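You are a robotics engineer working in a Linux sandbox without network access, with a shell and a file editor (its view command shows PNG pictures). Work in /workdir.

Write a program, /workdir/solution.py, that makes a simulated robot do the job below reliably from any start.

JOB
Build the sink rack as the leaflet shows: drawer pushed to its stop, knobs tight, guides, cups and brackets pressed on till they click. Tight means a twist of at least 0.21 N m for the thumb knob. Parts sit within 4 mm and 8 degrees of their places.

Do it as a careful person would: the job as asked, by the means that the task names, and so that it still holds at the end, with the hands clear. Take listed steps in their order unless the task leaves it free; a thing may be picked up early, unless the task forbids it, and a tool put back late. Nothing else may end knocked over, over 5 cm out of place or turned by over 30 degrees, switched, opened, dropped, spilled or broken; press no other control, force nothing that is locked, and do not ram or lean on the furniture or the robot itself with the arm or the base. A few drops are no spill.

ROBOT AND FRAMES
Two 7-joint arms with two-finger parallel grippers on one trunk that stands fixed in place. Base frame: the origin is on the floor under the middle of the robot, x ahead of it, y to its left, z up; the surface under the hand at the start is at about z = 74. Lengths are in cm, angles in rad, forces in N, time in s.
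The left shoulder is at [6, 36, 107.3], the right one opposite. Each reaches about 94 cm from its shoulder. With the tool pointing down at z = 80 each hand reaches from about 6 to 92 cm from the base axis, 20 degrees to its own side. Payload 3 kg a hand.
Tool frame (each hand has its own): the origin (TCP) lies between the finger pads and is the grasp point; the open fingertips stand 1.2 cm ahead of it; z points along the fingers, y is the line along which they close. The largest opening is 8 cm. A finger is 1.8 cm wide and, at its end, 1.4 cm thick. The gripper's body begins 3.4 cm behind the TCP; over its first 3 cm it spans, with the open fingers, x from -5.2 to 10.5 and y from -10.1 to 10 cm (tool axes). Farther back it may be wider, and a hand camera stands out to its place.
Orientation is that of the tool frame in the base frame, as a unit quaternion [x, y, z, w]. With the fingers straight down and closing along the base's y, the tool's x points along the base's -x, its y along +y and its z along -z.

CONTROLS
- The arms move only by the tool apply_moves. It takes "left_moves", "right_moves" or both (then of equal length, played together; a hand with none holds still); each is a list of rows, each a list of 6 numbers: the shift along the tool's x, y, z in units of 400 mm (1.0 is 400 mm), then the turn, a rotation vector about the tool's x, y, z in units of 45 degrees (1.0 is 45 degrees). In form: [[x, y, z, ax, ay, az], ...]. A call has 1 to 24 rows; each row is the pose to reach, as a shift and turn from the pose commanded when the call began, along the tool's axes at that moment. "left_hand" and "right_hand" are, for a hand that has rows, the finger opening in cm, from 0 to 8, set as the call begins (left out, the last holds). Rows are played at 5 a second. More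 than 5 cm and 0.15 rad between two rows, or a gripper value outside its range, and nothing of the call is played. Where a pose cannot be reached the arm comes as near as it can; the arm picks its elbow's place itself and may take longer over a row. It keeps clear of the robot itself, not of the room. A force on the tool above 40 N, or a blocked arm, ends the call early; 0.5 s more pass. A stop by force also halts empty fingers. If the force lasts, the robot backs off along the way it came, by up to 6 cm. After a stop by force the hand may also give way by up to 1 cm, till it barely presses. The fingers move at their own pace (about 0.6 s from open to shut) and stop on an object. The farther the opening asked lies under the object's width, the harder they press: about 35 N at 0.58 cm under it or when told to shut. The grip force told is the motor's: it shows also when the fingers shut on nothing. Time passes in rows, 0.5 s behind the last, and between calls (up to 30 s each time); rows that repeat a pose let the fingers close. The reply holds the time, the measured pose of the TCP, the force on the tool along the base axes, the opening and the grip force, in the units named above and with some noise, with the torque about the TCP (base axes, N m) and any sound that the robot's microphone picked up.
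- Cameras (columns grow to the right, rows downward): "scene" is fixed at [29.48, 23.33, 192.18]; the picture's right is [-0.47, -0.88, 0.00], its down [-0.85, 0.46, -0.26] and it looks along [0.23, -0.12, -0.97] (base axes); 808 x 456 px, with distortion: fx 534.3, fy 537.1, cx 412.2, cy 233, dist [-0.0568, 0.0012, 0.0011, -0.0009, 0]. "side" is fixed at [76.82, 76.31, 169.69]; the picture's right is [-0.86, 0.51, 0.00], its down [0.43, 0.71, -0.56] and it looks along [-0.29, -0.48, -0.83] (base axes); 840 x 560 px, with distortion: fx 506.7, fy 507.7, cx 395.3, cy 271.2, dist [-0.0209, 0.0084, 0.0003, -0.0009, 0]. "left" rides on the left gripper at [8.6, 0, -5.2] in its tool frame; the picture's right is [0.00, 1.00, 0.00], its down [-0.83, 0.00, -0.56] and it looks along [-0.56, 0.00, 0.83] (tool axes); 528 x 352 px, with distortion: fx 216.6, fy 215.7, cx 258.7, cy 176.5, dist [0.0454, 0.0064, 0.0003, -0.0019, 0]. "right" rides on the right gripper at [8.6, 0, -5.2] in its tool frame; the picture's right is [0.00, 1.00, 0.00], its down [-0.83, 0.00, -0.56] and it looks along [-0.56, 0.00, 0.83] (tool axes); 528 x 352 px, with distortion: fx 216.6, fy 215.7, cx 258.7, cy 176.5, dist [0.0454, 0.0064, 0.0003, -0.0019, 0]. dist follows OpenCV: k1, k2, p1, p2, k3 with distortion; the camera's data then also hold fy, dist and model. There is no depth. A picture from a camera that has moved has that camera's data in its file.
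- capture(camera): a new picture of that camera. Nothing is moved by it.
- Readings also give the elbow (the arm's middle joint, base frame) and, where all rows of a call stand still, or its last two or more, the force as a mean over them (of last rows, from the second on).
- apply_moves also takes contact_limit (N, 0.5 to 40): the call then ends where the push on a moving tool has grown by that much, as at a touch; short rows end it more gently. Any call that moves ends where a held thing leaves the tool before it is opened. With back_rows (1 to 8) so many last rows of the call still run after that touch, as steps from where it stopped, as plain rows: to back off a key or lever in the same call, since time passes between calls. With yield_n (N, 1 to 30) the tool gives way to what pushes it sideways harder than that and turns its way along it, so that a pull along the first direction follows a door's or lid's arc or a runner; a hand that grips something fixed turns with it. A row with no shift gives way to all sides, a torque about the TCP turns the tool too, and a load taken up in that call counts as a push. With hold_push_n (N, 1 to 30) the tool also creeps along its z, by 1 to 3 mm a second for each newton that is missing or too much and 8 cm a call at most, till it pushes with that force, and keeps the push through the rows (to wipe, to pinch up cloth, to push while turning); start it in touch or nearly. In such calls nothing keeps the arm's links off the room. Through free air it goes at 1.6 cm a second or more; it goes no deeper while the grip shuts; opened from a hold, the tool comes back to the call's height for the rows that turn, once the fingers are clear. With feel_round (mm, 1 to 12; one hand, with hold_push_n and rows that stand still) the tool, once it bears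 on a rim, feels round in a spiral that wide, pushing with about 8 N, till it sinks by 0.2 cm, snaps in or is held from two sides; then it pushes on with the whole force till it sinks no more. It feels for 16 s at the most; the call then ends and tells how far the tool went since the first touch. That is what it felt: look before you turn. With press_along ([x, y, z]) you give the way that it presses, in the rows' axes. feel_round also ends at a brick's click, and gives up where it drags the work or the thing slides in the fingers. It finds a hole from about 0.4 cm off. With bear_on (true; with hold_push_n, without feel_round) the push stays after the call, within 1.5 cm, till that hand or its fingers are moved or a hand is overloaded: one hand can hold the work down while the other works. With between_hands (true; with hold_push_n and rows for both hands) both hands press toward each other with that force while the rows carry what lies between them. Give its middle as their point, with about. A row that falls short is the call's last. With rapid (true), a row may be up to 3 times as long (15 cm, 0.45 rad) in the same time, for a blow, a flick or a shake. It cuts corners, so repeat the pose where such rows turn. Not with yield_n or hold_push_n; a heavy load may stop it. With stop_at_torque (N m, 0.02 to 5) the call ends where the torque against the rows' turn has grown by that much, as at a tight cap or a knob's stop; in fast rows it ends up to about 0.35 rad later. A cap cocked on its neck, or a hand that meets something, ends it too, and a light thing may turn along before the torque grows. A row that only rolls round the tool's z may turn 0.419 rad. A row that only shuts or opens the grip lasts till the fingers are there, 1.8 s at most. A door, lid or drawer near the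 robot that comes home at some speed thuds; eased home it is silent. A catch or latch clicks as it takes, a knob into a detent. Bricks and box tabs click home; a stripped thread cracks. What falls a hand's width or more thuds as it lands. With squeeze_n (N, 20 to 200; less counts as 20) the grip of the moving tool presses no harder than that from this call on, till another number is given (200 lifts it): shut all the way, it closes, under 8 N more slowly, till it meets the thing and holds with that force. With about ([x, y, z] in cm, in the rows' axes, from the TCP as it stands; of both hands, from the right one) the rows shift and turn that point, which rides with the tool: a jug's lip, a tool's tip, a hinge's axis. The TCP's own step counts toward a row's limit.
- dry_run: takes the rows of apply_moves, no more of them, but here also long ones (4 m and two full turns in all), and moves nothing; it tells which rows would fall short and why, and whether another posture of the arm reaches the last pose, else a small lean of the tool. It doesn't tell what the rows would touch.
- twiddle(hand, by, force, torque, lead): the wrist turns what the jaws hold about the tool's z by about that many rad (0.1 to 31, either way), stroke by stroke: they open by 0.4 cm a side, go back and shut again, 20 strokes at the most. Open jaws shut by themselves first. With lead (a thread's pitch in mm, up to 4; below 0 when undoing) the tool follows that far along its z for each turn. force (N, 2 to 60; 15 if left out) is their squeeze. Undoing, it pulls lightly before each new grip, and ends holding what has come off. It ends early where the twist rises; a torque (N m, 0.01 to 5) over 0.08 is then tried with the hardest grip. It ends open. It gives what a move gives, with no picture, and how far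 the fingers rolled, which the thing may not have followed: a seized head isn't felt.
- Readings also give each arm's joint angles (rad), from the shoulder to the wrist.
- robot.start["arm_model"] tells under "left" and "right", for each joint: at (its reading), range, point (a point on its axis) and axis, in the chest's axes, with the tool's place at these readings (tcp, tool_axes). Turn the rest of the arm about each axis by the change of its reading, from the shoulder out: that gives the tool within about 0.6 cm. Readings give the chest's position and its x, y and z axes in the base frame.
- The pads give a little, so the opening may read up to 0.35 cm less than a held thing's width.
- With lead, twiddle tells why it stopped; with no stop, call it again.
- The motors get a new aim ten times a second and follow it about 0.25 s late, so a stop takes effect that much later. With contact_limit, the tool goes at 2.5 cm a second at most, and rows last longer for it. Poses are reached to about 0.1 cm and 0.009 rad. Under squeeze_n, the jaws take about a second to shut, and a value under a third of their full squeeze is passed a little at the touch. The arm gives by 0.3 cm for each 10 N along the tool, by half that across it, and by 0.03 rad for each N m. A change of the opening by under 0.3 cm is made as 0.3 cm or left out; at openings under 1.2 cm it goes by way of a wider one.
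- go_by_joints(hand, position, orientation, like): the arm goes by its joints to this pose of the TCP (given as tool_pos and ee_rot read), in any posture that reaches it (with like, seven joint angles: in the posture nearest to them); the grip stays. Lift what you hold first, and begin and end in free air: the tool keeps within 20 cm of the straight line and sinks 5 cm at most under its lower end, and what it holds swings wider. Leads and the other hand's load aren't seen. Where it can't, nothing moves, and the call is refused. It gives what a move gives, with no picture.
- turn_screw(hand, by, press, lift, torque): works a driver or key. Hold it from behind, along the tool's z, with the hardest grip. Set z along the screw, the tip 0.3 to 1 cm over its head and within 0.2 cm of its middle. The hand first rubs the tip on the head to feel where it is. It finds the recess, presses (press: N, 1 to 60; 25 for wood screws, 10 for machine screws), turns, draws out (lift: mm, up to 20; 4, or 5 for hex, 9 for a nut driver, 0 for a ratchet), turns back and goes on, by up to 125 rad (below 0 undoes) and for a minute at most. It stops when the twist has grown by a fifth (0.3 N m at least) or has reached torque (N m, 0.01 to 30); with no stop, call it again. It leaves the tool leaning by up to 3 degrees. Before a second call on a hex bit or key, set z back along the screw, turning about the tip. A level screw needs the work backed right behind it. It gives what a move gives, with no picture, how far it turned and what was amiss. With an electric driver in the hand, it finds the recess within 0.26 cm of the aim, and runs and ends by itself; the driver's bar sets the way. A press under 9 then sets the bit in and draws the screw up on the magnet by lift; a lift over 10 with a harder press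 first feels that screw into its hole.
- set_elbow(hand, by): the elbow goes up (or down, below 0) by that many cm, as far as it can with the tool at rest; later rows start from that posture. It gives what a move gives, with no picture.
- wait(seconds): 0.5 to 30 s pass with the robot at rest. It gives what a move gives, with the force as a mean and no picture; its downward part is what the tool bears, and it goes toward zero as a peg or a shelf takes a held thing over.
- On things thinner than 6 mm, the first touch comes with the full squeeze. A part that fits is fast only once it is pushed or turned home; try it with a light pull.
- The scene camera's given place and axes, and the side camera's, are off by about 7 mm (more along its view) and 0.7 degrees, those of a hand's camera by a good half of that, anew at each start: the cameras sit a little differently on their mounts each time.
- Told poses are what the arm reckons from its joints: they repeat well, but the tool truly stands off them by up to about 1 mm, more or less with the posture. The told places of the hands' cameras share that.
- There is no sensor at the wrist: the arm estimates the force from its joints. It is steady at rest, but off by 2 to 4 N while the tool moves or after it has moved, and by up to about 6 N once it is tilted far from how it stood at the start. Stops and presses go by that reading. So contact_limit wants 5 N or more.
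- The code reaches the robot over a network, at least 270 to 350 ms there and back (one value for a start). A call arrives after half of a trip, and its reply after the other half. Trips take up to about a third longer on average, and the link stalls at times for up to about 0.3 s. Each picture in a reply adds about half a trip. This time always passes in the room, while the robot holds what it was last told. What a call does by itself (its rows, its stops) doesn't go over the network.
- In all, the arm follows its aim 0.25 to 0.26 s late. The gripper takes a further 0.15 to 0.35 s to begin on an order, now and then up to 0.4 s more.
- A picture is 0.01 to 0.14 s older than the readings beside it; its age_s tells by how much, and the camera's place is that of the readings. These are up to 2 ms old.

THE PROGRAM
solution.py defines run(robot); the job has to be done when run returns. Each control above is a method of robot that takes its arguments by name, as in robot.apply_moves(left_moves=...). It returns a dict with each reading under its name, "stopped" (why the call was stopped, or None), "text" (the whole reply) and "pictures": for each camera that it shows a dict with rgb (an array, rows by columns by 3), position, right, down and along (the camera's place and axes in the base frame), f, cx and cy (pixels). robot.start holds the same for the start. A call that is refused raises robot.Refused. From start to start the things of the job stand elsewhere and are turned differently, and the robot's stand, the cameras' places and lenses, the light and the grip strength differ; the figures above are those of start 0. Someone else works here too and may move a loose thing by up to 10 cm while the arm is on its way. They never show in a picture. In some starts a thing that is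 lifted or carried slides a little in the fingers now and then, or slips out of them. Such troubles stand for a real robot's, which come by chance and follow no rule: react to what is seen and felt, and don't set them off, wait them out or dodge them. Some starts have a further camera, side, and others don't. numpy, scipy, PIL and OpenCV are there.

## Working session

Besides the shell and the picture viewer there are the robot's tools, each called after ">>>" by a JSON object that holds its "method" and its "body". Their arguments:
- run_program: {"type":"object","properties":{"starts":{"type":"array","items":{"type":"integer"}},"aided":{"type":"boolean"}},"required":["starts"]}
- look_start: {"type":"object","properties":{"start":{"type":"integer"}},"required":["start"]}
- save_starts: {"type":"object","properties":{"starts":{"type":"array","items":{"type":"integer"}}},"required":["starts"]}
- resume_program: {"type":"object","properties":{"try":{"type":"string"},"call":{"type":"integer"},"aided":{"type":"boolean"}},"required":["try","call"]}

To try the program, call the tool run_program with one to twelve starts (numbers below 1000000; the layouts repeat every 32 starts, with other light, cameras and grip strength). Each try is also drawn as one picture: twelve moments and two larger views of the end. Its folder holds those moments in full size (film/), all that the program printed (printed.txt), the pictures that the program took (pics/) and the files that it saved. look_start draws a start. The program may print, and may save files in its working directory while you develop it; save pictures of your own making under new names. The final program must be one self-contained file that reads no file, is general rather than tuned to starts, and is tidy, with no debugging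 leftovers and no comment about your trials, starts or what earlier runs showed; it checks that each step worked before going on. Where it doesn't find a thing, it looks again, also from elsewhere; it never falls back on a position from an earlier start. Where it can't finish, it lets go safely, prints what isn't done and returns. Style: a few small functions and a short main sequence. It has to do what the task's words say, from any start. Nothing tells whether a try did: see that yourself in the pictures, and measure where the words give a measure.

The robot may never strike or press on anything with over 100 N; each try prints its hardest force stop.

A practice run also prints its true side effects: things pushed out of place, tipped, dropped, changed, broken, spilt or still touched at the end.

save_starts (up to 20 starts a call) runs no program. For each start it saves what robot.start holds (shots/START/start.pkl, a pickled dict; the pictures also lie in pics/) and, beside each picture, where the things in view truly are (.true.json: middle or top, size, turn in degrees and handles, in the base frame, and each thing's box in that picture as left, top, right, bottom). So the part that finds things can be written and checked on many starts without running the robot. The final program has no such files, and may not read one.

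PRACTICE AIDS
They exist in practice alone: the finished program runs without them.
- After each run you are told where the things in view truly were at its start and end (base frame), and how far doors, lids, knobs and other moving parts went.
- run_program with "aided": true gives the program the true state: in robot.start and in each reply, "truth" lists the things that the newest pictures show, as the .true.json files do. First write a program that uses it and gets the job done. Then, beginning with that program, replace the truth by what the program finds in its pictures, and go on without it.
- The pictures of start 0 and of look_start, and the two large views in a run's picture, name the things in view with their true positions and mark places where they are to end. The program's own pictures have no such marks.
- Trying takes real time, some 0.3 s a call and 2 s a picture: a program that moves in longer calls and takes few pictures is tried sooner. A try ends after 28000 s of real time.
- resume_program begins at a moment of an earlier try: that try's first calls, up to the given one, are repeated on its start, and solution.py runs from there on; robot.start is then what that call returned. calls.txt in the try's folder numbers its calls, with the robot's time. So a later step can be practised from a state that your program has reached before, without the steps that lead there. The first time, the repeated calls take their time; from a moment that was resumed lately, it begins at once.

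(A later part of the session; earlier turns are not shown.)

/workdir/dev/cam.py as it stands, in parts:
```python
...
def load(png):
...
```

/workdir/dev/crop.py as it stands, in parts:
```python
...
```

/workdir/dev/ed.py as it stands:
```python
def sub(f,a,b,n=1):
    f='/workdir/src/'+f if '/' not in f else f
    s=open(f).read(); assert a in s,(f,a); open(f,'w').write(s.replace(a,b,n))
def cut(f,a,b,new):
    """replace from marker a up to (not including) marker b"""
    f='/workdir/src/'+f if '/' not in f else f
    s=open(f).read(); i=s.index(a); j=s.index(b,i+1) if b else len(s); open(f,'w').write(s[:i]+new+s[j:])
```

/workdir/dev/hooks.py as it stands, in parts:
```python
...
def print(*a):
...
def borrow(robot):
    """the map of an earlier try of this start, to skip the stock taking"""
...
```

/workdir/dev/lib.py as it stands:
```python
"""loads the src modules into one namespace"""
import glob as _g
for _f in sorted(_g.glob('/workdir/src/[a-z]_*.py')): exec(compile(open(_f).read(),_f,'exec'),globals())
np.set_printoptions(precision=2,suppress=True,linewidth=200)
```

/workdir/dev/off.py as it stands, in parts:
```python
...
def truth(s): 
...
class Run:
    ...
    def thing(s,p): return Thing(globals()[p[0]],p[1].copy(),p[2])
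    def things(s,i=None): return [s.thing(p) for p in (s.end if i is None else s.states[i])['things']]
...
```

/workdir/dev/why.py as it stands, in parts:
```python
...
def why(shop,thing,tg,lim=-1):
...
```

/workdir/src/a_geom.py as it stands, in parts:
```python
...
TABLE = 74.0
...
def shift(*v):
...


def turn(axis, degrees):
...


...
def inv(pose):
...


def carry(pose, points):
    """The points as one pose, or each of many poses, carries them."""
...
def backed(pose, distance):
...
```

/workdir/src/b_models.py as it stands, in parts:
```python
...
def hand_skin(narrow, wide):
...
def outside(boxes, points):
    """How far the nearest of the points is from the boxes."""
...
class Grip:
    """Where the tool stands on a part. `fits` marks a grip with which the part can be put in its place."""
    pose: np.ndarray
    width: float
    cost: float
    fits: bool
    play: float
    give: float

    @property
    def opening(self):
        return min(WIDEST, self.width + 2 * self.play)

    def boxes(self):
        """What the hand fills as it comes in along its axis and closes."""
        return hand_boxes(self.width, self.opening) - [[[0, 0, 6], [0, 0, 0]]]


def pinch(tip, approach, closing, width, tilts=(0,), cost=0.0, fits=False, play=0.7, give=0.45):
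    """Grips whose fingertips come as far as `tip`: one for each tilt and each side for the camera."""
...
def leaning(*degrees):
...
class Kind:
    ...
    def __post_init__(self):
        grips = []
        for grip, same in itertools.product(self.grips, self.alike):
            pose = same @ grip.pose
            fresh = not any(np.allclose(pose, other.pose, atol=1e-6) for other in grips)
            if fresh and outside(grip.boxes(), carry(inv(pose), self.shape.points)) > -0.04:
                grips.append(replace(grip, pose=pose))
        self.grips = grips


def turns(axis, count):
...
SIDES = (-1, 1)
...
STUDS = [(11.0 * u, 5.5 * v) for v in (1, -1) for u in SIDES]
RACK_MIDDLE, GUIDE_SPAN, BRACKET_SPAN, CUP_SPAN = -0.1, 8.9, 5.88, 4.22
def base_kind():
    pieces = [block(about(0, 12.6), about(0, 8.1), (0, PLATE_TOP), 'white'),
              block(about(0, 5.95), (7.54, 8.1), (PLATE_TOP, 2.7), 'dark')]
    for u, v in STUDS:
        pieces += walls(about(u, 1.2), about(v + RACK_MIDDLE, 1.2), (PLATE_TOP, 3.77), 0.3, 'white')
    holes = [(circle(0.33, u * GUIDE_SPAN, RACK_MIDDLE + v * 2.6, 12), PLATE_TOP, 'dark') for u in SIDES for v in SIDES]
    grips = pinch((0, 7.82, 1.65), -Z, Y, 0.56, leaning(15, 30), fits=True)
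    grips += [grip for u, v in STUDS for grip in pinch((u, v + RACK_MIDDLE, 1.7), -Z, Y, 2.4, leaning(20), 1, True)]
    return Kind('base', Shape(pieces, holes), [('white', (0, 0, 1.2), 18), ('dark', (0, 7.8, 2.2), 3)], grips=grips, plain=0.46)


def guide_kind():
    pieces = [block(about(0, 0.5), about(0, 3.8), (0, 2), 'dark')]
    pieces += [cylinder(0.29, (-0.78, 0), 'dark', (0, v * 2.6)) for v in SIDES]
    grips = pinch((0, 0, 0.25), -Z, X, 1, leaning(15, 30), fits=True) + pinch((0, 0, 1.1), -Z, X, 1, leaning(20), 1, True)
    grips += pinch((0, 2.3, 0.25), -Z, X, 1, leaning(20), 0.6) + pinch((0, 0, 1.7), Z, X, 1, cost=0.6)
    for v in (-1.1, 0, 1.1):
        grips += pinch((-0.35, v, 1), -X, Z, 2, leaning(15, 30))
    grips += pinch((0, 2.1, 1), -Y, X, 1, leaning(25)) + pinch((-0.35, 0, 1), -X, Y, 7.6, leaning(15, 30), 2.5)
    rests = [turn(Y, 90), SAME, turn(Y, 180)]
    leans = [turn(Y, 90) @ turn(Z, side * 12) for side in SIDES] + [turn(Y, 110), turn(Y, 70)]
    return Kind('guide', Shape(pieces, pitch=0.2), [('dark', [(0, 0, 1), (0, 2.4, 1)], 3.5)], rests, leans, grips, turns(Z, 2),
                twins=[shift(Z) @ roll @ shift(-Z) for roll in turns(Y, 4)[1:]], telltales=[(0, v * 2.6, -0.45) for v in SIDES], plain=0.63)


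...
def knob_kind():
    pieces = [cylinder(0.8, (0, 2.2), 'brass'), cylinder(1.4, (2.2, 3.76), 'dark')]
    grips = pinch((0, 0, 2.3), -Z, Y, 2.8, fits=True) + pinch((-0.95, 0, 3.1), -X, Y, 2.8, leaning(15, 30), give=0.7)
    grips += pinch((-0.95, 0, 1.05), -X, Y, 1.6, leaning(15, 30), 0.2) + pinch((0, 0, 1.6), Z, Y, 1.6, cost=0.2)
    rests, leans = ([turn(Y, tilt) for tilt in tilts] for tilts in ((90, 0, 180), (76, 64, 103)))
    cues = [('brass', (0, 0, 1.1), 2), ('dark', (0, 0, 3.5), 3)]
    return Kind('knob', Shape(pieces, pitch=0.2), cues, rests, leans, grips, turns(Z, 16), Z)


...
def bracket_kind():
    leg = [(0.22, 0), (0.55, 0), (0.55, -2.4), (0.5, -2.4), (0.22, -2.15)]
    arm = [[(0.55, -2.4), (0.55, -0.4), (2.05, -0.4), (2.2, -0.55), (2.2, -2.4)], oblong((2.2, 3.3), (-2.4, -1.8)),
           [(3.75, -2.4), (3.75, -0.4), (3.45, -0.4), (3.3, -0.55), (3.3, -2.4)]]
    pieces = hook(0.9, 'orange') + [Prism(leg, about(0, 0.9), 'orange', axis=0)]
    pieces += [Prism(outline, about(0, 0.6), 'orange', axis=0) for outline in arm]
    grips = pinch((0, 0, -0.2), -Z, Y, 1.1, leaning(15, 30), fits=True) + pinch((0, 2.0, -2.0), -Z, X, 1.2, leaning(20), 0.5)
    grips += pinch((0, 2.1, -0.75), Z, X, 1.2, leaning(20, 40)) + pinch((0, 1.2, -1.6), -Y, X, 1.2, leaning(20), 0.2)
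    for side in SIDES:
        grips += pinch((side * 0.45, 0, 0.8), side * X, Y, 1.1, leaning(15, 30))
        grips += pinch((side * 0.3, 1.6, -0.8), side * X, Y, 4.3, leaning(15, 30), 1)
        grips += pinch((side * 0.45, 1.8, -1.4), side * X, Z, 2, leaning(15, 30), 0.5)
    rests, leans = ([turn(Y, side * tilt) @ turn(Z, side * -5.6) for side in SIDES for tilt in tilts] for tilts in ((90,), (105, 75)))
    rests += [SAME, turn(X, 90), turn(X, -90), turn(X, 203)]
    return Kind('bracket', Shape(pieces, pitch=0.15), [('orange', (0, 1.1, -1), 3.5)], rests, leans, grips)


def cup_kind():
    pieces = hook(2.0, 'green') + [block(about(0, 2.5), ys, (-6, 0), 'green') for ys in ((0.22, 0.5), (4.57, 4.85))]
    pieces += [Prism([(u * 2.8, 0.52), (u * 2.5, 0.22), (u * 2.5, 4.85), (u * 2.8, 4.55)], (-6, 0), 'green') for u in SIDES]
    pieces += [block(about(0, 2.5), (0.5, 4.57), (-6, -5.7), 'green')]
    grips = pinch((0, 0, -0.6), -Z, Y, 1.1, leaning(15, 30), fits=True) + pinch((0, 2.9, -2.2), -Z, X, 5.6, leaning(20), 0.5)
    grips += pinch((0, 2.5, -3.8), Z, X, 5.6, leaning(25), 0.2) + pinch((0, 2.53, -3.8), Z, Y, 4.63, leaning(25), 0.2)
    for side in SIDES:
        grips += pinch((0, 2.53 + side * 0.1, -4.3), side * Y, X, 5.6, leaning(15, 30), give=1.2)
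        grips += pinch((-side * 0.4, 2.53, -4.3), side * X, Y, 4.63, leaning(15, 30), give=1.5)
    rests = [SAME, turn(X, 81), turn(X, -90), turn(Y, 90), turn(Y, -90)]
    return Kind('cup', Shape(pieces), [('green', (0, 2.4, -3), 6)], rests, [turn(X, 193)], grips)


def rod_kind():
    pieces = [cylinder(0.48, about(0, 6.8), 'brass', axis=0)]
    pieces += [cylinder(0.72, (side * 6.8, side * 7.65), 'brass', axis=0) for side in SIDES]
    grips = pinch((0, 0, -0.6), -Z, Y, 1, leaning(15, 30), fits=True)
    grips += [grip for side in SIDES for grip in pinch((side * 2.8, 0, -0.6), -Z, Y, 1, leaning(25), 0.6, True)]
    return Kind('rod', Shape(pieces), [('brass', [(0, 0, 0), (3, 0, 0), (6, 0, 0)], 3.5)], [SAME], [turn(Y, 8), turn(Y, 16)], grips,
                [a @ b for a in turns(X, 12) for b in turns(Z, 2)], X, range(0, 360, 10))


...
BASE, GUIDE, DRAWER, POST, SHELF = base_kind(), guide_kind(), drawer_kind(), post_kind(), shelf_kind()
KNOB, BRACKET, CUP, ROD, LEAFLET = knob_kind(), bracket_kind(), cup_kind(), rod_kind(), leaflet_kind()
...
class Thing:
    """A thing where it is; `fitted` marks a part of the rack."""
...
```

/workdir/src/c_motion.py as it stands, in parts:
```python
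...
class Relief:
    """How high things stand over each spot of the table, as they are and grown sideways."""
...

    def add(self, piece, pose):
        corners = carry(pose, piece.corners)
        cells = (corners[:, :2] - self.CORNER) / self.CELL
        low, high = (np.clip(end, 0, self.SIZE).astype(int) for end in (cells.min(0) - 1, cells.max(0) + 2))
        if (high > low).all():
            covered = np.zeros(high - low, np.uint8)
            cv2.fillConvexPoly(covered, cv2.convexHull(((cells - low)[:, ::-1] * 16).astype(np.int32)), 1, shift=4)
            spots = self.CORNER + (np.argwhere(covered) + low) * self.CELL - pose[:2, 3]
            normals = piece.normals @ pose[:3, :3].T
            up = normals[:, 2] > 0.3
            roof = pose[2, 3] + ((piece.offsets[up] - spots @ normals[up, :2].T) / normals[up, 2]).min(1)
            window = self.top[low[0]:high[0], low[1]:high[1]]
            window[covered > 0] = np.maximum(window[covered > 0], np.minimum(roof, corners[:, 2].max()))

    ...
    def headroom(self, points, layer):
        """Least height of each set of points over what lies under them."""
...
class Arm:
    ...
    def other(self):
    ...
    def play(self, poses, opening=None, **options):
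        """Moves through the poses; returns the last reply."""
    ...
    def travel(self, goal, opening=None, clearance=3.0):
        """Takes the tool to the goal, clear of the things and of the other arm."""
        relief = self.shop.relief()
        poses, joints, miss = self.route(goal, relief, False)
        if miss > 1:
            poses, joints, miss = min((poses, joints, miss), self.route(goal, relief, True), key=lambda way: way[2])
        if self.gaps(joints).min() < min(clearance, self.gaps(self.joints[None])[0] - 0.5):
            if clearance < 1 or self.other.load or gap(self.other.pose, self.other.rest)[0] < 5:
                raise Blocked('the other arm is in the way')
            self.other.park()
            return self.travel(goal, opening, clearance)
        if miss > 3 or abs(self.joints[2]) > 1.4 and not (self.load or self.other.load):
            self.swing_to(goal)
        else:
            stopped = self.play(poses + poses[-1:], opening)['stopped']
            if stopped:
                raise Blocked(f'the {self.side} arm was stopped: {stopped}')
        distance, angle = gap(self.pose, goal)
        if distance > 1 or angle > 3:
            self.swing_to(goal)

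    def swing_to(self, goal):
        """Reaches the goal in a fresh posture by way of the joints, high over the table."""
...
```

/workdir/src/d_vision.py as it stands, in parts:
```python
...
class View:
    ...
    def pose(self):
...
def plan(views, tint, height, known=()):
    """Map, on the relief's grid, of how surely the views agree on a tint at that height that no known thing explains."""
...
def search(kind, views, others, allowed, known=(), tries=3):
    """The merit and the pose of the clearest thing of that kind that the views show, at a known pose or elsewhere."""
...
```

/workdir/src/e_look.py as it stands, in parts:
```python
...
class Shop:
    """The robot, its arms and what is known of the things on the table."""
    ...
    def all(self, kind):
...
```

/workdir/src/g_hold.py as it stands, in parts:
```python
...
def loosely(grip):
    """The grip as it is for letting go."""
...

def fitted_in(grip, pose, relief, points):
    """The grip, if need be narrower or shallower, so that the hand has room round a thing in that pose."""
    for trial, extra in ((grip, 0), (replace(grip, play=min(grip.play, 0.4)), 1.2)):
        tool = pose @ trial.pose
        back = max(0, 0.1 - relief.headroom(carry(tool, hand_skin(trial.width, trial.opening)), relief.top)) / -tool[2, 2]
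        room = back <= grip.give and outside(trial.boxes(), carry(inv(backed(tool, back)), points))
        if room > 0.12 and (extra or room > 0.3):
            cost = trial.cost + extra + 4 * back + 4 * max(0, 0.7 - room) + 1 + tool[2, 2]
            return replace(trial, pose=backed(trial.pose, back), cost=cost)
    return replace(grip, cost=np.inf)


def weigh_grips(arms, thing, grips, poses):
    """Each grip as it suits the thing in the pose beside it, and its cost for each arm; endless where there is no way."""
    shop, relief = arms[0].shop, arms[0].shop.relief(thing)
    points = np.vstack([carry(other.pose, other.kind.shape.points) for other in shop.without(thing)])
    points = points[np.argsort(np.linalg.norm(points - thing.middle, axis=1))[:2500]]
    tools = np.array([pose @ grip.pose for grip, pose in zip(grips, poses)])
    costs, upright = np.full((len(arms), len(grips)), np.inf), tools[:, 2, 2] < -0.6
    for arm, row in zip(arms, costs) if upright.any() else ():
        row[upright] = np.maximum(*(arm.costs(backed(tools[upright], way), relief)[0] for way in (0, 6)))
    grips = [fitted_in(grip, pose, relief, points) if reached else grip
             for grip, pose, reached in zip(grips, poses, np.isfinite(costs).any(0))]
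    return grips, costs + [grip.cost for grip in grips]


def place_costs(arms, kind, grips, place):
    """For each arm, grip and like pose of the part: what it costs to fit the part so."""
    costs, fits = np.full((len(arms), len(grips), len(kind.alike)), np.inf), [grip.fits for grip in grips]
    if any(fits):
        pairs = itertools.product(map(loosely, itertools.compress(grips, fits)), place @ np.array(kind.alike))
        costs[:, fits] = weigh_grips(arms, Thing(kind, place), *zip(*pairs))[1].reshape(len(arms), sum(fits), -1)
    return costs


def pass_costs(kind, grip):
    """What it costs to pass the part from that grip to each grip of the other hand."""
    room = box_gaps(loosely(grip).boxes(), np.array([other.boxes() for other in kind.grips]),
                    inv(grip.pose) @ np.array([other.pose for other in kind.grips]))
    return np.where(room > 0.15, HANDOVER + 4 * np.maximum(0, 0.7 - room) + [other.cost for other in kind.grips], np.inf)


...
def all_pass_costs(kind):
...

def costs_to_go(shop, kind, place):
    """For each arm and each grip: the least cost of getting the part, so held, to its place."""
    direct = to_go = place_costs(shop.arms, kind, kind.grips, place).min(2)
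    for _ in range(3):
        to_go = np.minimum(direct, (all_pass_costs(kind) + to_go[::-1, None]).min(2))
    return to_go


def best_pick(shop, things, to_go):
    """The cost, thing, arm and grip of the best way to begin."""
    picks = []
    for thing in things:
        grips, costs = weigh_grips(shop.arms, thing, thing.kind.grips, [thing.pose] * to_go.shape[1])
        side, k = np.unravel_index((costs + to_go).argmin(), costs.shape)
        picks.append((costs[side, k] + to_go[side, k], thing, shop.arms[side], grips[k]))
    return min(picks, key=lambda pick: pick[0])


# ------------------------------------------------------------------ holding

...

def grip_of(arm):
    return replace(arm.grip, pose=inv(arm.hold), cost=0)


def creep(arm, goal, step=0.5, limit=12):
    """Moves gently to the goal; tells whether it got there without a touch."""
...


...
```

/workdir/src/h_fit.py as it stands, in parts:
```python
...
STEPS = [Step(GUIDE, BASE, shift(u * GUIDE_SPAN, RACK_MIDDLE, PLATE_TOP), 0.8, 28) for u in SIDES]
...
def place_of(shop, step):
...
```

View /workdir/v/a.png

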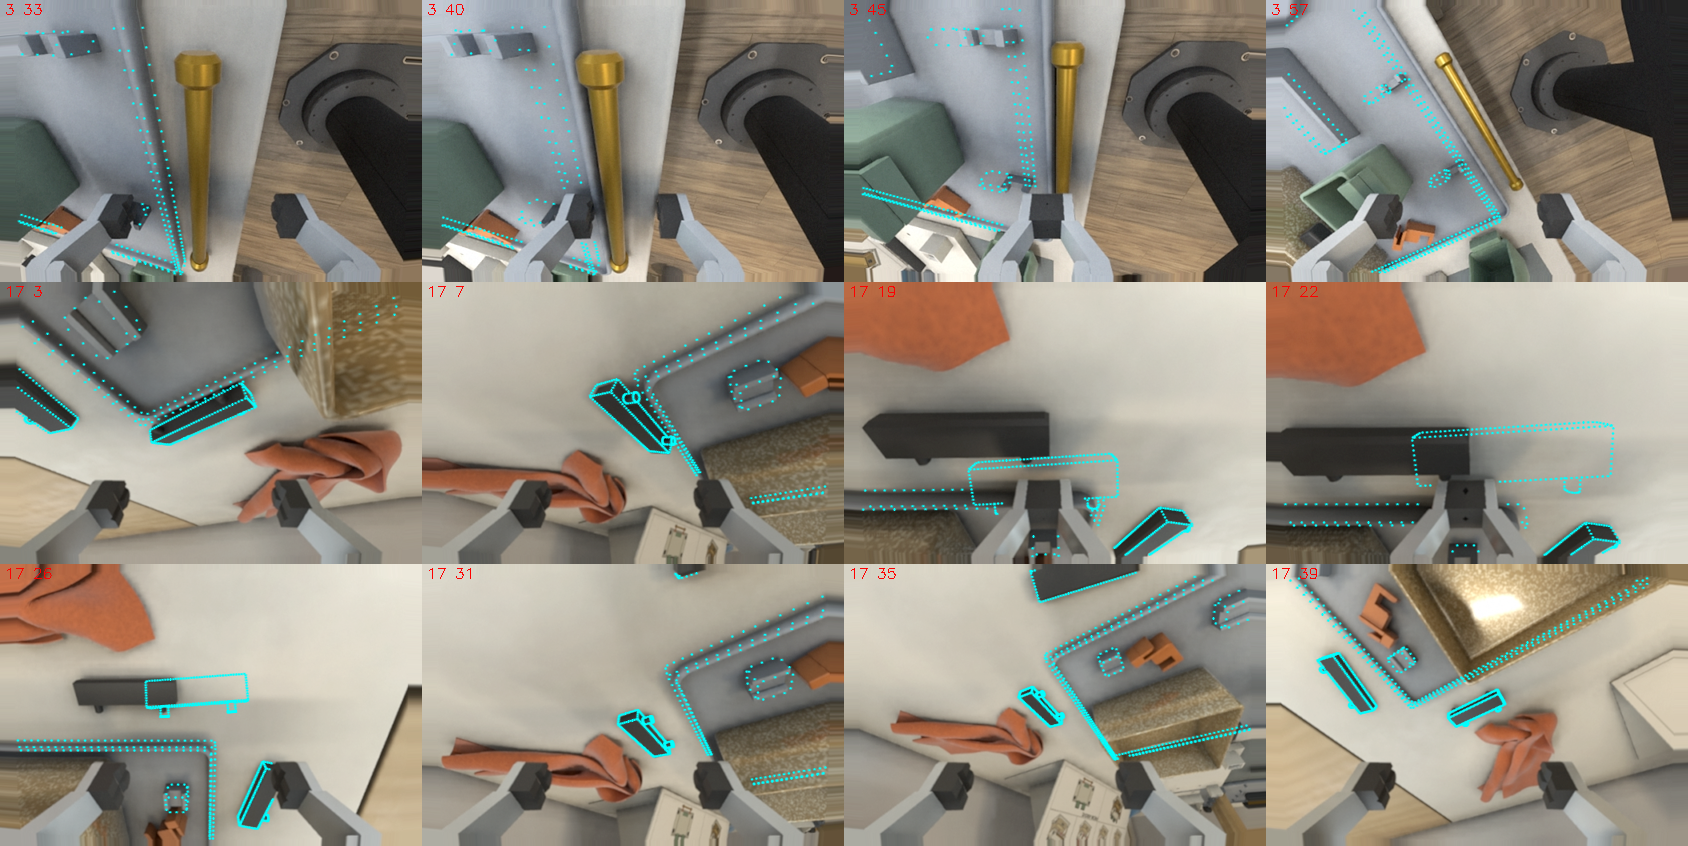

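```bash
cd /workdir
cd dev; cat > t17.py <<'EOF'
from plan import *
for s in map(int,sys.argv[1:]):
    class R: start=pickle.load(open('/workdir/shots/%d/start.pkl'%s,'rb'))
    shop=Shop(R); shop.known=True; b=[t for t in truth(s) if t['name']=='rack base'][0]
    yaw=[v for k,v in b.items() if 'turn' in k][0]; P=shift(*b['centre'][:2],TABLE)@turn(Z,yaw); shop.things=[Thing(BASE,P,True)]; out=[]
    for k,step in enumerate(STEPS):
        place=place_of(shop,step); g=[x for x in step.kind.grips if x.fits][::max(1,len(step.kind.alike)//2) if step.kind in(KNOB,ROD) else 1]
        c=place_costs(shop.arms,step.kind,g,place).min((1,2))
        if c.min()>1.5: out.append('%d %s %s'%(k,step.kind.name,c.round(1)))
        shop.things.append(Thing(step.kind,place,True))
    d=max(min(np.linalg.norm((carry(P,(u,v,0))-a.pivots[0])[:2]) for a in shop.arms) for u,v in STUDS)
    print(s,P[:2,3],yaw,round(d,1),out,flush=True)
EOF
python t17.py $(seq 0 15) > /tmp/p1.txt 2>&1 & python t17.py $(seq 16 31) > /tmp/p2.txt 2>&1; wait; cat /tmp/p1.txt /tmp/p2.txt
```

```text
Traceback (most recent call last):
  File "/workdir/dev/t17.py", line 5, in <module>
    yaw=[v for k,v in b.items() if 'turn' in k][0]; P=shift(*b['centre'][:2],TABLE)@turn(Z,yaw); shop.things=[Thing(BASE,P,True)]; out=[]
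        ~~~~~~~~~~~~~~~~~~~~~~~~~~~~~~~~~~~~~~~^^^
IndexError: list index out of range
Traceback (most recent call last):
  File "/workdir/dev/t17.py", line 5, in <module>
    yaw=[v for k,v in b.items() if 'turn' in k][0]; P=shift(*b['centre'][:2],TABLE)@turn(Z,yaw); shop.things=[Thing(BASE,P,True)]; out=[]
        ~~~~~~~~~~~~~~~~~~~~~~~~~~~~~~~~~~~~~~~^^^
IndexError: list index out of range
```

```bash
cd /workdir/dev; python -c "
from off import *
print(truth(0)[0])"; sed -i "s/if 'turn' in k\]/if 'turn' in k or 'yaw' in k or 'deg' in k]/" t17.py; python t17.py $(seq 0 15) > /tmp/p1.txt 2>&1 & python t17.py $(seq 16 31) > /tmp/p2.txt 2>&1; wait; cat /tmp/p1.txt /tmp/p2.txt
```

```text
{'name': 'rack base', 'centre': [57.7, 16.5, 75.9], 'size': [25.2, 16.2, 3.8], 'yaw': -87.0, 'tilt': 0, 'foot_top_z': [74.0, 77.8], 'box': [31, 59, 236, 173]}
0 [57.7 16.5] -87.0 65.2 ['16 rod [2.4 1.8]']
1 [55.1  2.6] -95.0 60.1 ['16 rod [2.2 1.9]']
2 [68.9  5.5] -85.0 75.9 ['16 rod [2.  1.9]']
3 [58.7  8.4] -87.0 67.7 ['16 rod [2.2 1.9]']
4 [60.9 12.5] -97.0 68.7 ['16 rod [2.5 1.8]']
5 [70.7 -4.1] -83.0 74.7 ['14 cup [1.8 1.8]', '16 rod [1.8 2.3]']
6 [56.2  7.7] -78.0 67.2 ['16 rod [2.  2.1]']
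7 [63.7  8.6] -88.0 72.0 ['16 rod [2.2 1.9]']
8 [69.7 12.2] -91.0 77.3 ['16 rod [2.4 1.8]']
9 [68.8  7.5] -90.0 75.6 ['16 rod [2.2 1.8]']
10 [58.3 13.7] -88.0 67.0 ['16 rod [2.4 1.8]']
11 [65.7  5.2] -87.0 72.5 ['16 rod [2.  1.9]']
12 [55.4 -3.3] -93.0 62.4 ['16 rod [2. 2.]']
13 [58.3  5.4] -88.0 65.7 ['16 rod [2.1 1.9]']
14 [61.  11.6] -81.0 71.1 ['16 rod [2.1 1.9]']
15 [65.  10.2] -85.0 74.5 ['16 rod [2.1 1.8]']
16 [76.2 10.7] -95.0 82.6 ['9 knob [inf inf]', '14 cup [2.5 inf]', '15 cup [3.1 inf]', '16 rod [2.3 1.8]']
17 [68.3 19.3] -91.0 73.1 ['16 rod [2.4 1.8]']
18 [54.2  1.3] -88.0 60.2 ['16 rod [2. 2.]']
19 [68.5 11.5] -90.0 76.7 ['16 rod [2.4 1.8]']
20 [69.6 12.5] -89.0 77.4 ['16 rod [2.3 1.8]']
21 [74.6  9.8] -89.0 82.1 ['9 knob [inf inf]', '14 cup [1.6 inf]', '15 cup [2.2 inf]', '16 rod [2.2 1.8]']
22 [63.3 13.6] -99.0 69.9 ['16 rod [2.5 1.8]']
23 [67.8  1.2] -94.0 72.2 ['16 rod [2.1 1.9]']
24 [57.9 14.7] -89.0 66.0 ['16 rod [2.4 1.8]']
25 [65.5 16.1] -89.0 72.1 ['16 rod [2.4 1.8]']
26 [70.4 -2.1] -88.0 74.6 ['14 cup [1.7 1.9]', '16 rod [1.8 2.1]']
27 [61.1 16.2] -92.0 67.7 ['16 rod [2.5 1.8]']
28 [74.   1.3] -92.0 77.7 ['14 cup [2.1 inf]', '15 cup [inf 2.1]', '16 rod [2.  1.8]']
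29 [64.1 12.9] -73.0 73.8 ['16 rod [2. 2.]']
30 [59.5 -2.8] -91.0 65.4 ['16 rod [2. 2.]']
31 [62.6  1.7] -93.0 67.0 ['16 rod [2.1 1.9]']
```

```bash
cd /workdir; python - <<'EOF'
import glob,re,collections
H=collections.defaultdict(list); C=collections.defaultdict(list); R=collections.defaultdict(list); F=collections.defaultdict(list)
for f in glob.glob('runs/01[456]_start*/log.txt'):
    kind='?'
    for l in open(f):
        m=re.search(r'pick (\w+)',l)
        if m: kind=m.group(1)
        m=re.search(r'held \w+ (\d) [\d.]+ \[\s*([\d.]+)\s+([\d.]+)\s*\]',l)
        if m: H[kind,m.group(1)].append((float(m.group(2)),float(m.group(3))))
        m=re.search(r'check (\w+) ([\d.]+) \d+ (.*)',l)
        if m: C[m.group(1)].append((m.group(2),re.sub(' +',' ',m.group(3))))
        m=re.search(r'rack ([\d.]+)',l)
        if m: R[kind].append(float(m.group(1)))
        m=re.search(r'front ([\d.]+)',l)
        if m: F[kind].append(float(m.group(1)))
for k in sorted(H): print(k,sorted(max(x) for x in H[k]),[x for x in H[k] if x[1]>1.15*x[0]+.02])
for k in R: print('rack',k,sorted(R[k])[:12],len(R[k]))
for k in F: print('front',k,sorted(F[k])[:12],len(F[k]))
for k in C:
    print(k)
    for x in sorted(C[k])[:9]: print('   ',*x)
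EOF
```

```text
('bracket', '1') [0.0, 0.0, 0.63, 0.65] []
('bracket', '2') [0.48, 0.48, 0.52, 0.55, 0.55, 0.57, 0.61, 0.64] []
('cup', '1') [0.57, 0.57, 0.58, 0.59] []
('drawer', '1') [0.29, 0.3, 0.32, 0.34] []
('guide', '1') [0.19, 0.27, 0.36, 0.39, 0.53, 0.58, 0.59, 0.59, 0.59, 0.6, 0.64, 0.66, 0.67, 0.68, 0.74] [(0.11, 0.19)]
('guide', '2') [0.1, 0.12, 0.12, 0.14, 0.16, 0.16, 0.17, 0.25, 0.28, 0.3, 0.31, 0.36, 0.37, 0.43, 0.5, 0.51, 0.55, 0.56, 0.56, 0.64] [(0.08, 0.16), (0.09, 0.14), (0.11, 0.17), (0.07, 0.25), (0.05, 0.12), (0.41, 0.56)]
('knob', '1') [0.46, 0.46, 0.54, 0.56, 0.56, 0.59, 0.59, 0.6, 0.6, 0.6, 0.63, 0.64, 0.66, 0.68, 0.69, 0.7] []
('knob', '2') [0.09, 0.16, 0.25, 0.28, 0.34, 0.38, 0.39, 0.42, 0.43, 0.45, 0.45, 0.46, 0.49, 0.51, 0.51, 0.51, 0.52, 0.52, 0.53, 0.53, 0.54, 0.56, 0.57, 0.59] []
('post', '1') [0.26, 0.3, 0.36, 0.4, 0.41, 0.42, 0.46, 0.52, 0.54, 0.54, 0.55, 0.6, 0.65, 0.68, 0.73, 0.73, 0.73, 0.73, 0.74, 0.75] [(0.38, 0.54)]
('shelf', '1') [0.36, 0.49] []
('shelf', '3') [0.25, 0.31, 0.33] []
rack knob [0.22, 0.26, 0.27, 0.28, 0.28, 0.29, 0.31, 0.31, 0.32, 0.36, 0.39, 0.39] 24
rack bracket [0.24, 0.26, 0.3, 0.34, 0.37, 0.41] 6
rack cup [0.34, 0.37, 0.37, 0.42, 0.45, 0.46] 6
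rack post [0.28, 0.29, 0.32, 0.32, 0.32, 0.32, 0.33, 0.34, 0.34, 0.35, 0.36, 0.36] 27
rack guide [0.35, 0.35, 0.36, 0.42, 0.42, 0.48, 0.48, 0.49, 0.5, 0.5, 0.5, 0.51] 18
rack drawer [0.37, 0.4, 0.41, 0.42, 0.42, 0.49] 6
rack shelf [0.37, 0.38, 0.46, 0.46, 0.47, 0.48, 0.53, 0.57] 8
front guide [0.73, 1.01, 1.19, 1.26, 1.28, 1.31, 1.31, 1.39] 8
front knob [0.67, 1.08, 1.08, 1.1, 1.11, 1.12, 1.18, 1.19] 8
front bracket [1.28, 1.29] 2
front cup [1.1, 1.11] 2
front post [0.41, 0.89, 0.94, 0.98, 1.06, 1.06, 1.07, 1.14, 1.14] 9
front drawer [0.66, 1.01] 2
front shelf [1.23, 1.42] 2
knob
    0.11 [-0.15 0.08 1.34 2.25 -5.6 0.28]
    0.29 [ 0.26 -0.02 1.05 -6.93 -1.59 -0.14]
    0.31 [ 0.04 -0.14 1.17 4.16 -6.69 1.15]
    0.55 [-0.07 -0.02 1.03 0.5 0.52 -0.89]
    0.73 [-0.16 -0.05 -0.04 -3.35 0.52 -1.63]
    0.82 [-0.05 -0.01 -0.05 -0.62 -1.05 0.41]
    0.87 [-0.04 0.13 -0.12 1.73 0.83 1.25]
    0.91 [-0.08 0.28 1. -0.75 1.29 0.22]
bracket
    1.08 [-0.01 0.03 0.07 0.51 1.02 0.44]
    1.12 [ 0.18 0.06 0.16 -1.57 -10.26 -0.15]
cup
    0.97 [-0.03 0.05 0.12 -1.27 -4.63 0.47]
    1.02 [ 0.03 0. -0.08 -0.09 -0.39 0.77]
guide
    0.75 [ 0.03 -0.07 -0.03 -1.07 -0.52 -0.2 ]
    0.87 [-0. 0.06 -0.05 0.77 0.15 0.04]
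    0.88 [ 0.02 0.03 -0.11 0.4 -0.09 -0.07]
    0.97 [ 0.18 -0.03 0.1 -1.92 -1.69 0.67]
    0.98 [ 0.01 -0.04 -0.06 -0.7 -0.18 0.08]
    1.17 [ 0. 0.04 -0.01 2.7 0.06 -0.12]
drawer
    0.84 [-0.12 -0.05 -0.05 -0.19 -0.02 0.15]
    0.97 [ 0.04 -0.05 -0.04 -0.41 -0.04 0.26]
post
    0.92 [ 0.13 0. 0.09 -0.21 -0.54 0.21]
    0.96 [ 0.01 0.18 0.14 0.67 -0.23 -0.24]
    0.96 [-0.08 0.03 0.17 0.27 0.32 -0.14]
    0.99 [ 0.08 0. 0.12 -0.24 -0.2 -0.94]
    1.02 [-0.02 -0.09 0.12 -0.21 0.24 0.4 ]
    1.03 [ 0. -0.09 0.13 -0.27 -0.01 0.1 ]
    1.05 [-0.1 -0.01 0.12 0.02 0.28 0.29]
    1.12 [ 0.02 -0.27 0.08 -0.57 0.24 0.12]
shelf
    0.93 [ 0.13 0.13 -0.16 -0.19 0.69 -0.66]
    1.09 [ 0.12 0.04 -0.14 -0.07 0.14 0.05]
```

```bash
cd /workdir/dev; python - <<'EOF'
from ed import *
B='b_models.py'
sub(B,'''    """Where the tool stands on a part. `fits` marks a grip with which the part can be put in its place."""''',
'''    """Where the tool stands on a part. `fits` marks a grip with which the part can be put in its place. The open fingers
    leave `play` on each side and may stay back by `give`. Grips of one `family` differ only by a turn that leaves the part alike."""''')
sub(B,'''    give: float

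''','''    give: float
    family: int = 0

''')
sub(B,'''        for grip, same in itertools.product(self.grips, self.alike):
            pose = same @ grip.pose
            fresh = not any(np.allclose(pose, other.pose, atol=1e-6) for other in grips)
            if fresh and outside(grip.boxes(), carry(inv(pose), self.shape.points)) > -0.04:
                grips.append(replace(grip, pose=pose))
''','''        for (family, grip), same in itertools.product(enumerate(self.grips), self.alike):
            pose = same @ grip.pose
            fresh = all(np.abs(pose - other.pose).max() > 1e-6 for other in grips)
            if fresh and outside(grip.boxes(), carry(inv(pose), self.shape.points)) > -0.04:
                grips.append(replace(grip, pose=pose, family=family))
''')
sub(B,'''    grips = pinch((0, 7.82, 1.65), -Z, Y, 0.56, leaning(15, 30), fits=True)
    grips += [grip for u, v in STUDS for grip in pinch((u, v + RACK_MIDDLE, 1.7), -Z, Y, 2.4, leaning(20), 1, True)]
''','')
sub(B,"3)], grips=grips, plain=0.46)","3)], plain=0.46)")
sub(B,'''    grips = pinch((0, 0, 0.25), -Z, X, 1, leaning(15, 30), fits=True) + pinch((0, 0, 1.1), -Z, X, 1, leaning(20), 1, True)
    grips += pinch((0, 2.3, 0.25), -Z, X, 1, leaning(20), 0.6) + pinch((0, 0, 1.7), Z, X, 1, cost=0.6)
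    for v in (-1.1, 0, 1.1):
        grips += pinch((-0.35, v, 1), -X, Z, 2, leaning(15, 30))
''','''    grips = pinch((0, 0, 0.25), -Z, X, 1, leaning(15, 30), fits=True) + pinch((0, 0, 1.1), -Z, X, 1, leaning(20), 1, True)
    grips += pinch((0, 2.3, 0.25), -Z, X, 1, leaning(20), 0.6, give=1.1) + pinch((0, 0, 1.7), Z, X, 1, cost=0.6, give=1.1)
    for v in (-1.1, 0, 1.1):
        grips += pinch((-0.3, v, 1), -X, Z, 2, leaning(15, 30), give=0.5)
''')
sub(B,"pinch((-0.35, 0, 1), -X, Y, 7.6, leaning(15, 30), 2.5)","pinch((-0.3, 0, 1), -X, Y, 7.6, leaning(15, 30), 5)")
sub(B,'''pinch((-0.95, 0, 3.1), -X, Y, 2.8, leaning(15, 30), give=0.7)
    grips += pinch((-0.95, 0, 1.05), -X, Y, 1.6, leaning(15, 30), 0.2) + pinch((0, 0, 1.6), Z, Y, 1.6, cost=0.2)
''','''pinch((-0.95, 0, 3.1), -X, Y, 2.8, leaning(15, 30), give=0.85)
    grips += pinch((-0.95, 0, 1.05), -X, Y, 1.6, leaning(15, 30), 0.2, give=0.85) + pinch((0, 0, 1.6), Z, Y, 1.6, cost=0.2)
    grips += pinch((-0.95, 0, 1.88), -X, Z, 3.76, leaning(22), 1.5, give=0.85)
''')
sub(B,'''        grips += pinch((side * 0.45, 0, 0.8), side * X, Y, 1.1, leaning(15, 30))
        grips += pinch((side * 0.3, 1.6, -0.8), side * X, Y, 4.3, leaning(15, 30), 1)
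        grips += pinch((side * 0.45, 1.8, -1.4), side * X, Z, 2, leaning(15, 30), 0.5)
''','''        grips += pinch((side * 0.45, 0, 0.8), side * X, Y, 1.1, leaning(15, 30), give=0.9)
        grips += pinch((side * 0.3, 1.6, -0.8), side * X, Y, 4.3, leaning(15, 30), 1, give=0.6)
        grips += pinch((side * 0.45, 1.8, -1.4), side * X, Z, 2, leaning(15, 30), 0.5, give=0.7)
''')
sub(B,'''pinch((0, 2.9, -2.2), -Z, X, 5.6, leaning(20), 0.5)''','''pinch((0, 2.9, -2.2), -Z, X, 5.6, leaning(20), 0.5, give=1)''')
sub(B,'''    grips = pinch((0, 0, -0.6), -Z, Y, 1, leaning(15, 30), fits=True)
    grips += [grip for side in SIDES for grip in pinch((side * 2.8, 0, -0.6), -Z, Y, 1, leaning(25), 0.6, True)]
''','''    grips = pinch((0, 0, -0.5), -Z, Y, 0.96, leaning(20), fits=True, give=0.6)
    grips += pinch((2.6, 0, -0.5), -Z, Y, 0.96, leaning(20), 0.6, True, give=0.6)
''')
sub(B,"turns(X, 12) for b in turns(Z, 2)]","turns(X, 24) for b in turns(Z, 2)]")
sub('c_motion.py','''    def add(self, piece, pose):''','''    @functools.cached_property
    def crowding(self):
        """How much stands round each spot."""
        return cv2.GaussianBlur(self.wide - TABLE, (0, 0), 5 / self.CELL)

    def add(self, piece, pose):''')
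sub('c_motion.py','''            self.swing_to(goal)
        else:''','''            self.play([self.pose], opening)
            self.swing_to(goal)
        else:''')
G='g_hold.py'
cut(G,'def fitted_in','def pass_costs','''def fitted_in(grip, pose, relief, points):
    """The grip, if need be narrower or shallower, so that the hand has room round a thing in that pose."""
    tool, best = pose @ grip.pose, replace(grip, cost=np.inf)
    for trial, extra in ((grip, 0), (replace(grip, play=min(grip.play, 0.4)), 1.2)):
        back = max(0, 0.1 - relief.headroom(carry(tool, hand_skin(trial.width, trial.opening)), relief.top)) / -tool[2, 2]
        room = back <= grip.give and outside(trial.boxes(), carry(inv(backed(tool, back + 0.25)), points))
        cost = grip.cost + extra + 4 * back + 4 * max(0, 0.7 - room) + 1 + tool[2, 2]
        if room > (0.12 if extra else 0.3) and cost < best.cost:
            best = replace(trial, pose=backed(grip.pose, back), cost=cost, give=grip.give - back)
        if room > 0.5 and back < 0.2:
            break
    return best


def weigh_grips(arms, thing, grips, world):
    """Each grip as it suits the thing among those of the world, and its cost for each arm; endless where there is no way."""
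    others = [other for other in world if other is not thing]
    relief = Relief(others, arms[0].shop.ground)
    points = np.vstack([carry(other.pose, other.kind.shape.points) for other in others])
    points = points[np.argsort(np.linalg.norm(points - thing.middle, axis=1))[:2500]]
    tools = thing.pose @ np.array([grip.pose for grip in grips])
    costs, upright = np.full((len(arms), len(grips)), np.inf), tools[:, 2, 2] < -0.6
    for arm, row in zip(arms, costs) if upright.any() else ():
        row[upright] = np.maximum(*(arm.costs(backed(tools[upright], way), relief)[0] for way in (0, 6)))
    grips = [fitted_in(grip, thing.pose, relief, points) if reached else grip for grip, reached in zip(grips, np.isfinite(costs).any(0))]
    return grips, costs + [grip.cost for grip in grips]


def grip_of(arm):
    return loosely(replace(arm.grip, pose=inv(arm.hold), cost=0))


def place_costs(arm, place):
    """What it costs to fit the load as it is held, for each of its like poses."""
    kind, grip = arm.load.kind, grip_of(arm)
    grips = [replace(grip, pose=same @ grip.pose, cost=0 if grip.fits else np.inf) for same in kind.alike]
    return weigh_grips([arm], Thing(kind, place), grips, arm.shop.things)[1][0]


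''')
cut(G,'def costs_to_go','# ------------------------------------------------------------------ holding','''def costs_to_go(shop, kind, place):
    """For each arm and each grip: the least cost of getting the part, so held, to its place."""
    fitting = [loosely(grip) for grip in kind.grips if grip.fits]
    costs, families = weigh_grips(shop.arms, Thing(kind, place), fitting, shop.things)[1], np.array([grip.family for grip in fitting])
    direct = to_go = np.array([costs[:, families == grip.family].min(1, initial=np.inf) for grip in kind.grips]).T
    for _ in range(3 * np.isinf(direct).any()):
        to_go = np.minimum(direct, (all_pass_costs(kind) + to_go[::-1, None]).min(2))
    return to_go


def best_pick(arms, thing, world, to_go=0):
    """The cost, arm and grip of the best way to take the thing."""
    grips, costs = weigh_grips(arms, thing, thing.kind.grips, world)
    side, k = np.unravel_index((costs + to_go).argmin(), costs.shape)
    return (costs + to_go)[side, k], arms[side], grips[k]


''')
cut(G,'def grip_of(arm):\n    return replace','def creep','')
EOF
grep -n "def \|^[A-Z]" ../src/g_hold.py
```

```text
5:HANDOVER = 3.0
8:def loosely(grip):
13:def fitted_in(grip, pose, relief, points):
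27:def weigh_grips(arms, thing, grips, world):
41:def grip_of(arm):
45:def place_costs(arm, place):
52:def pass_costs(kind, grip):
60:def all_pass_costs(kind):
64:def costs_to_go(shop, kind, place):
74:def best_pick(arms, thing, world, to_go=0):
83:HELD = np.array([0.15, 0.06, 0.12, 0.025, 0.04, 0.02])
84:SLID = np.array([0.45, 0, 0.45, 0, 0.14, 0])
87:def tool_basis(tool, thing):
94:def load_seen(arm, views):
106:def strayed(thing, pose):
112:def see_load(arm, views):
120:def creep(arm, goal, step=0.5, limit=12):
127:def clasp(arm, thing, grip):
143:def let_go(arm):
152:def pick_up(shop, things, to_go):
182:def meeting(giver, grip):
207:def hand_over(giver, grip, tools):
232:def fetch(shop, kind, place):
```

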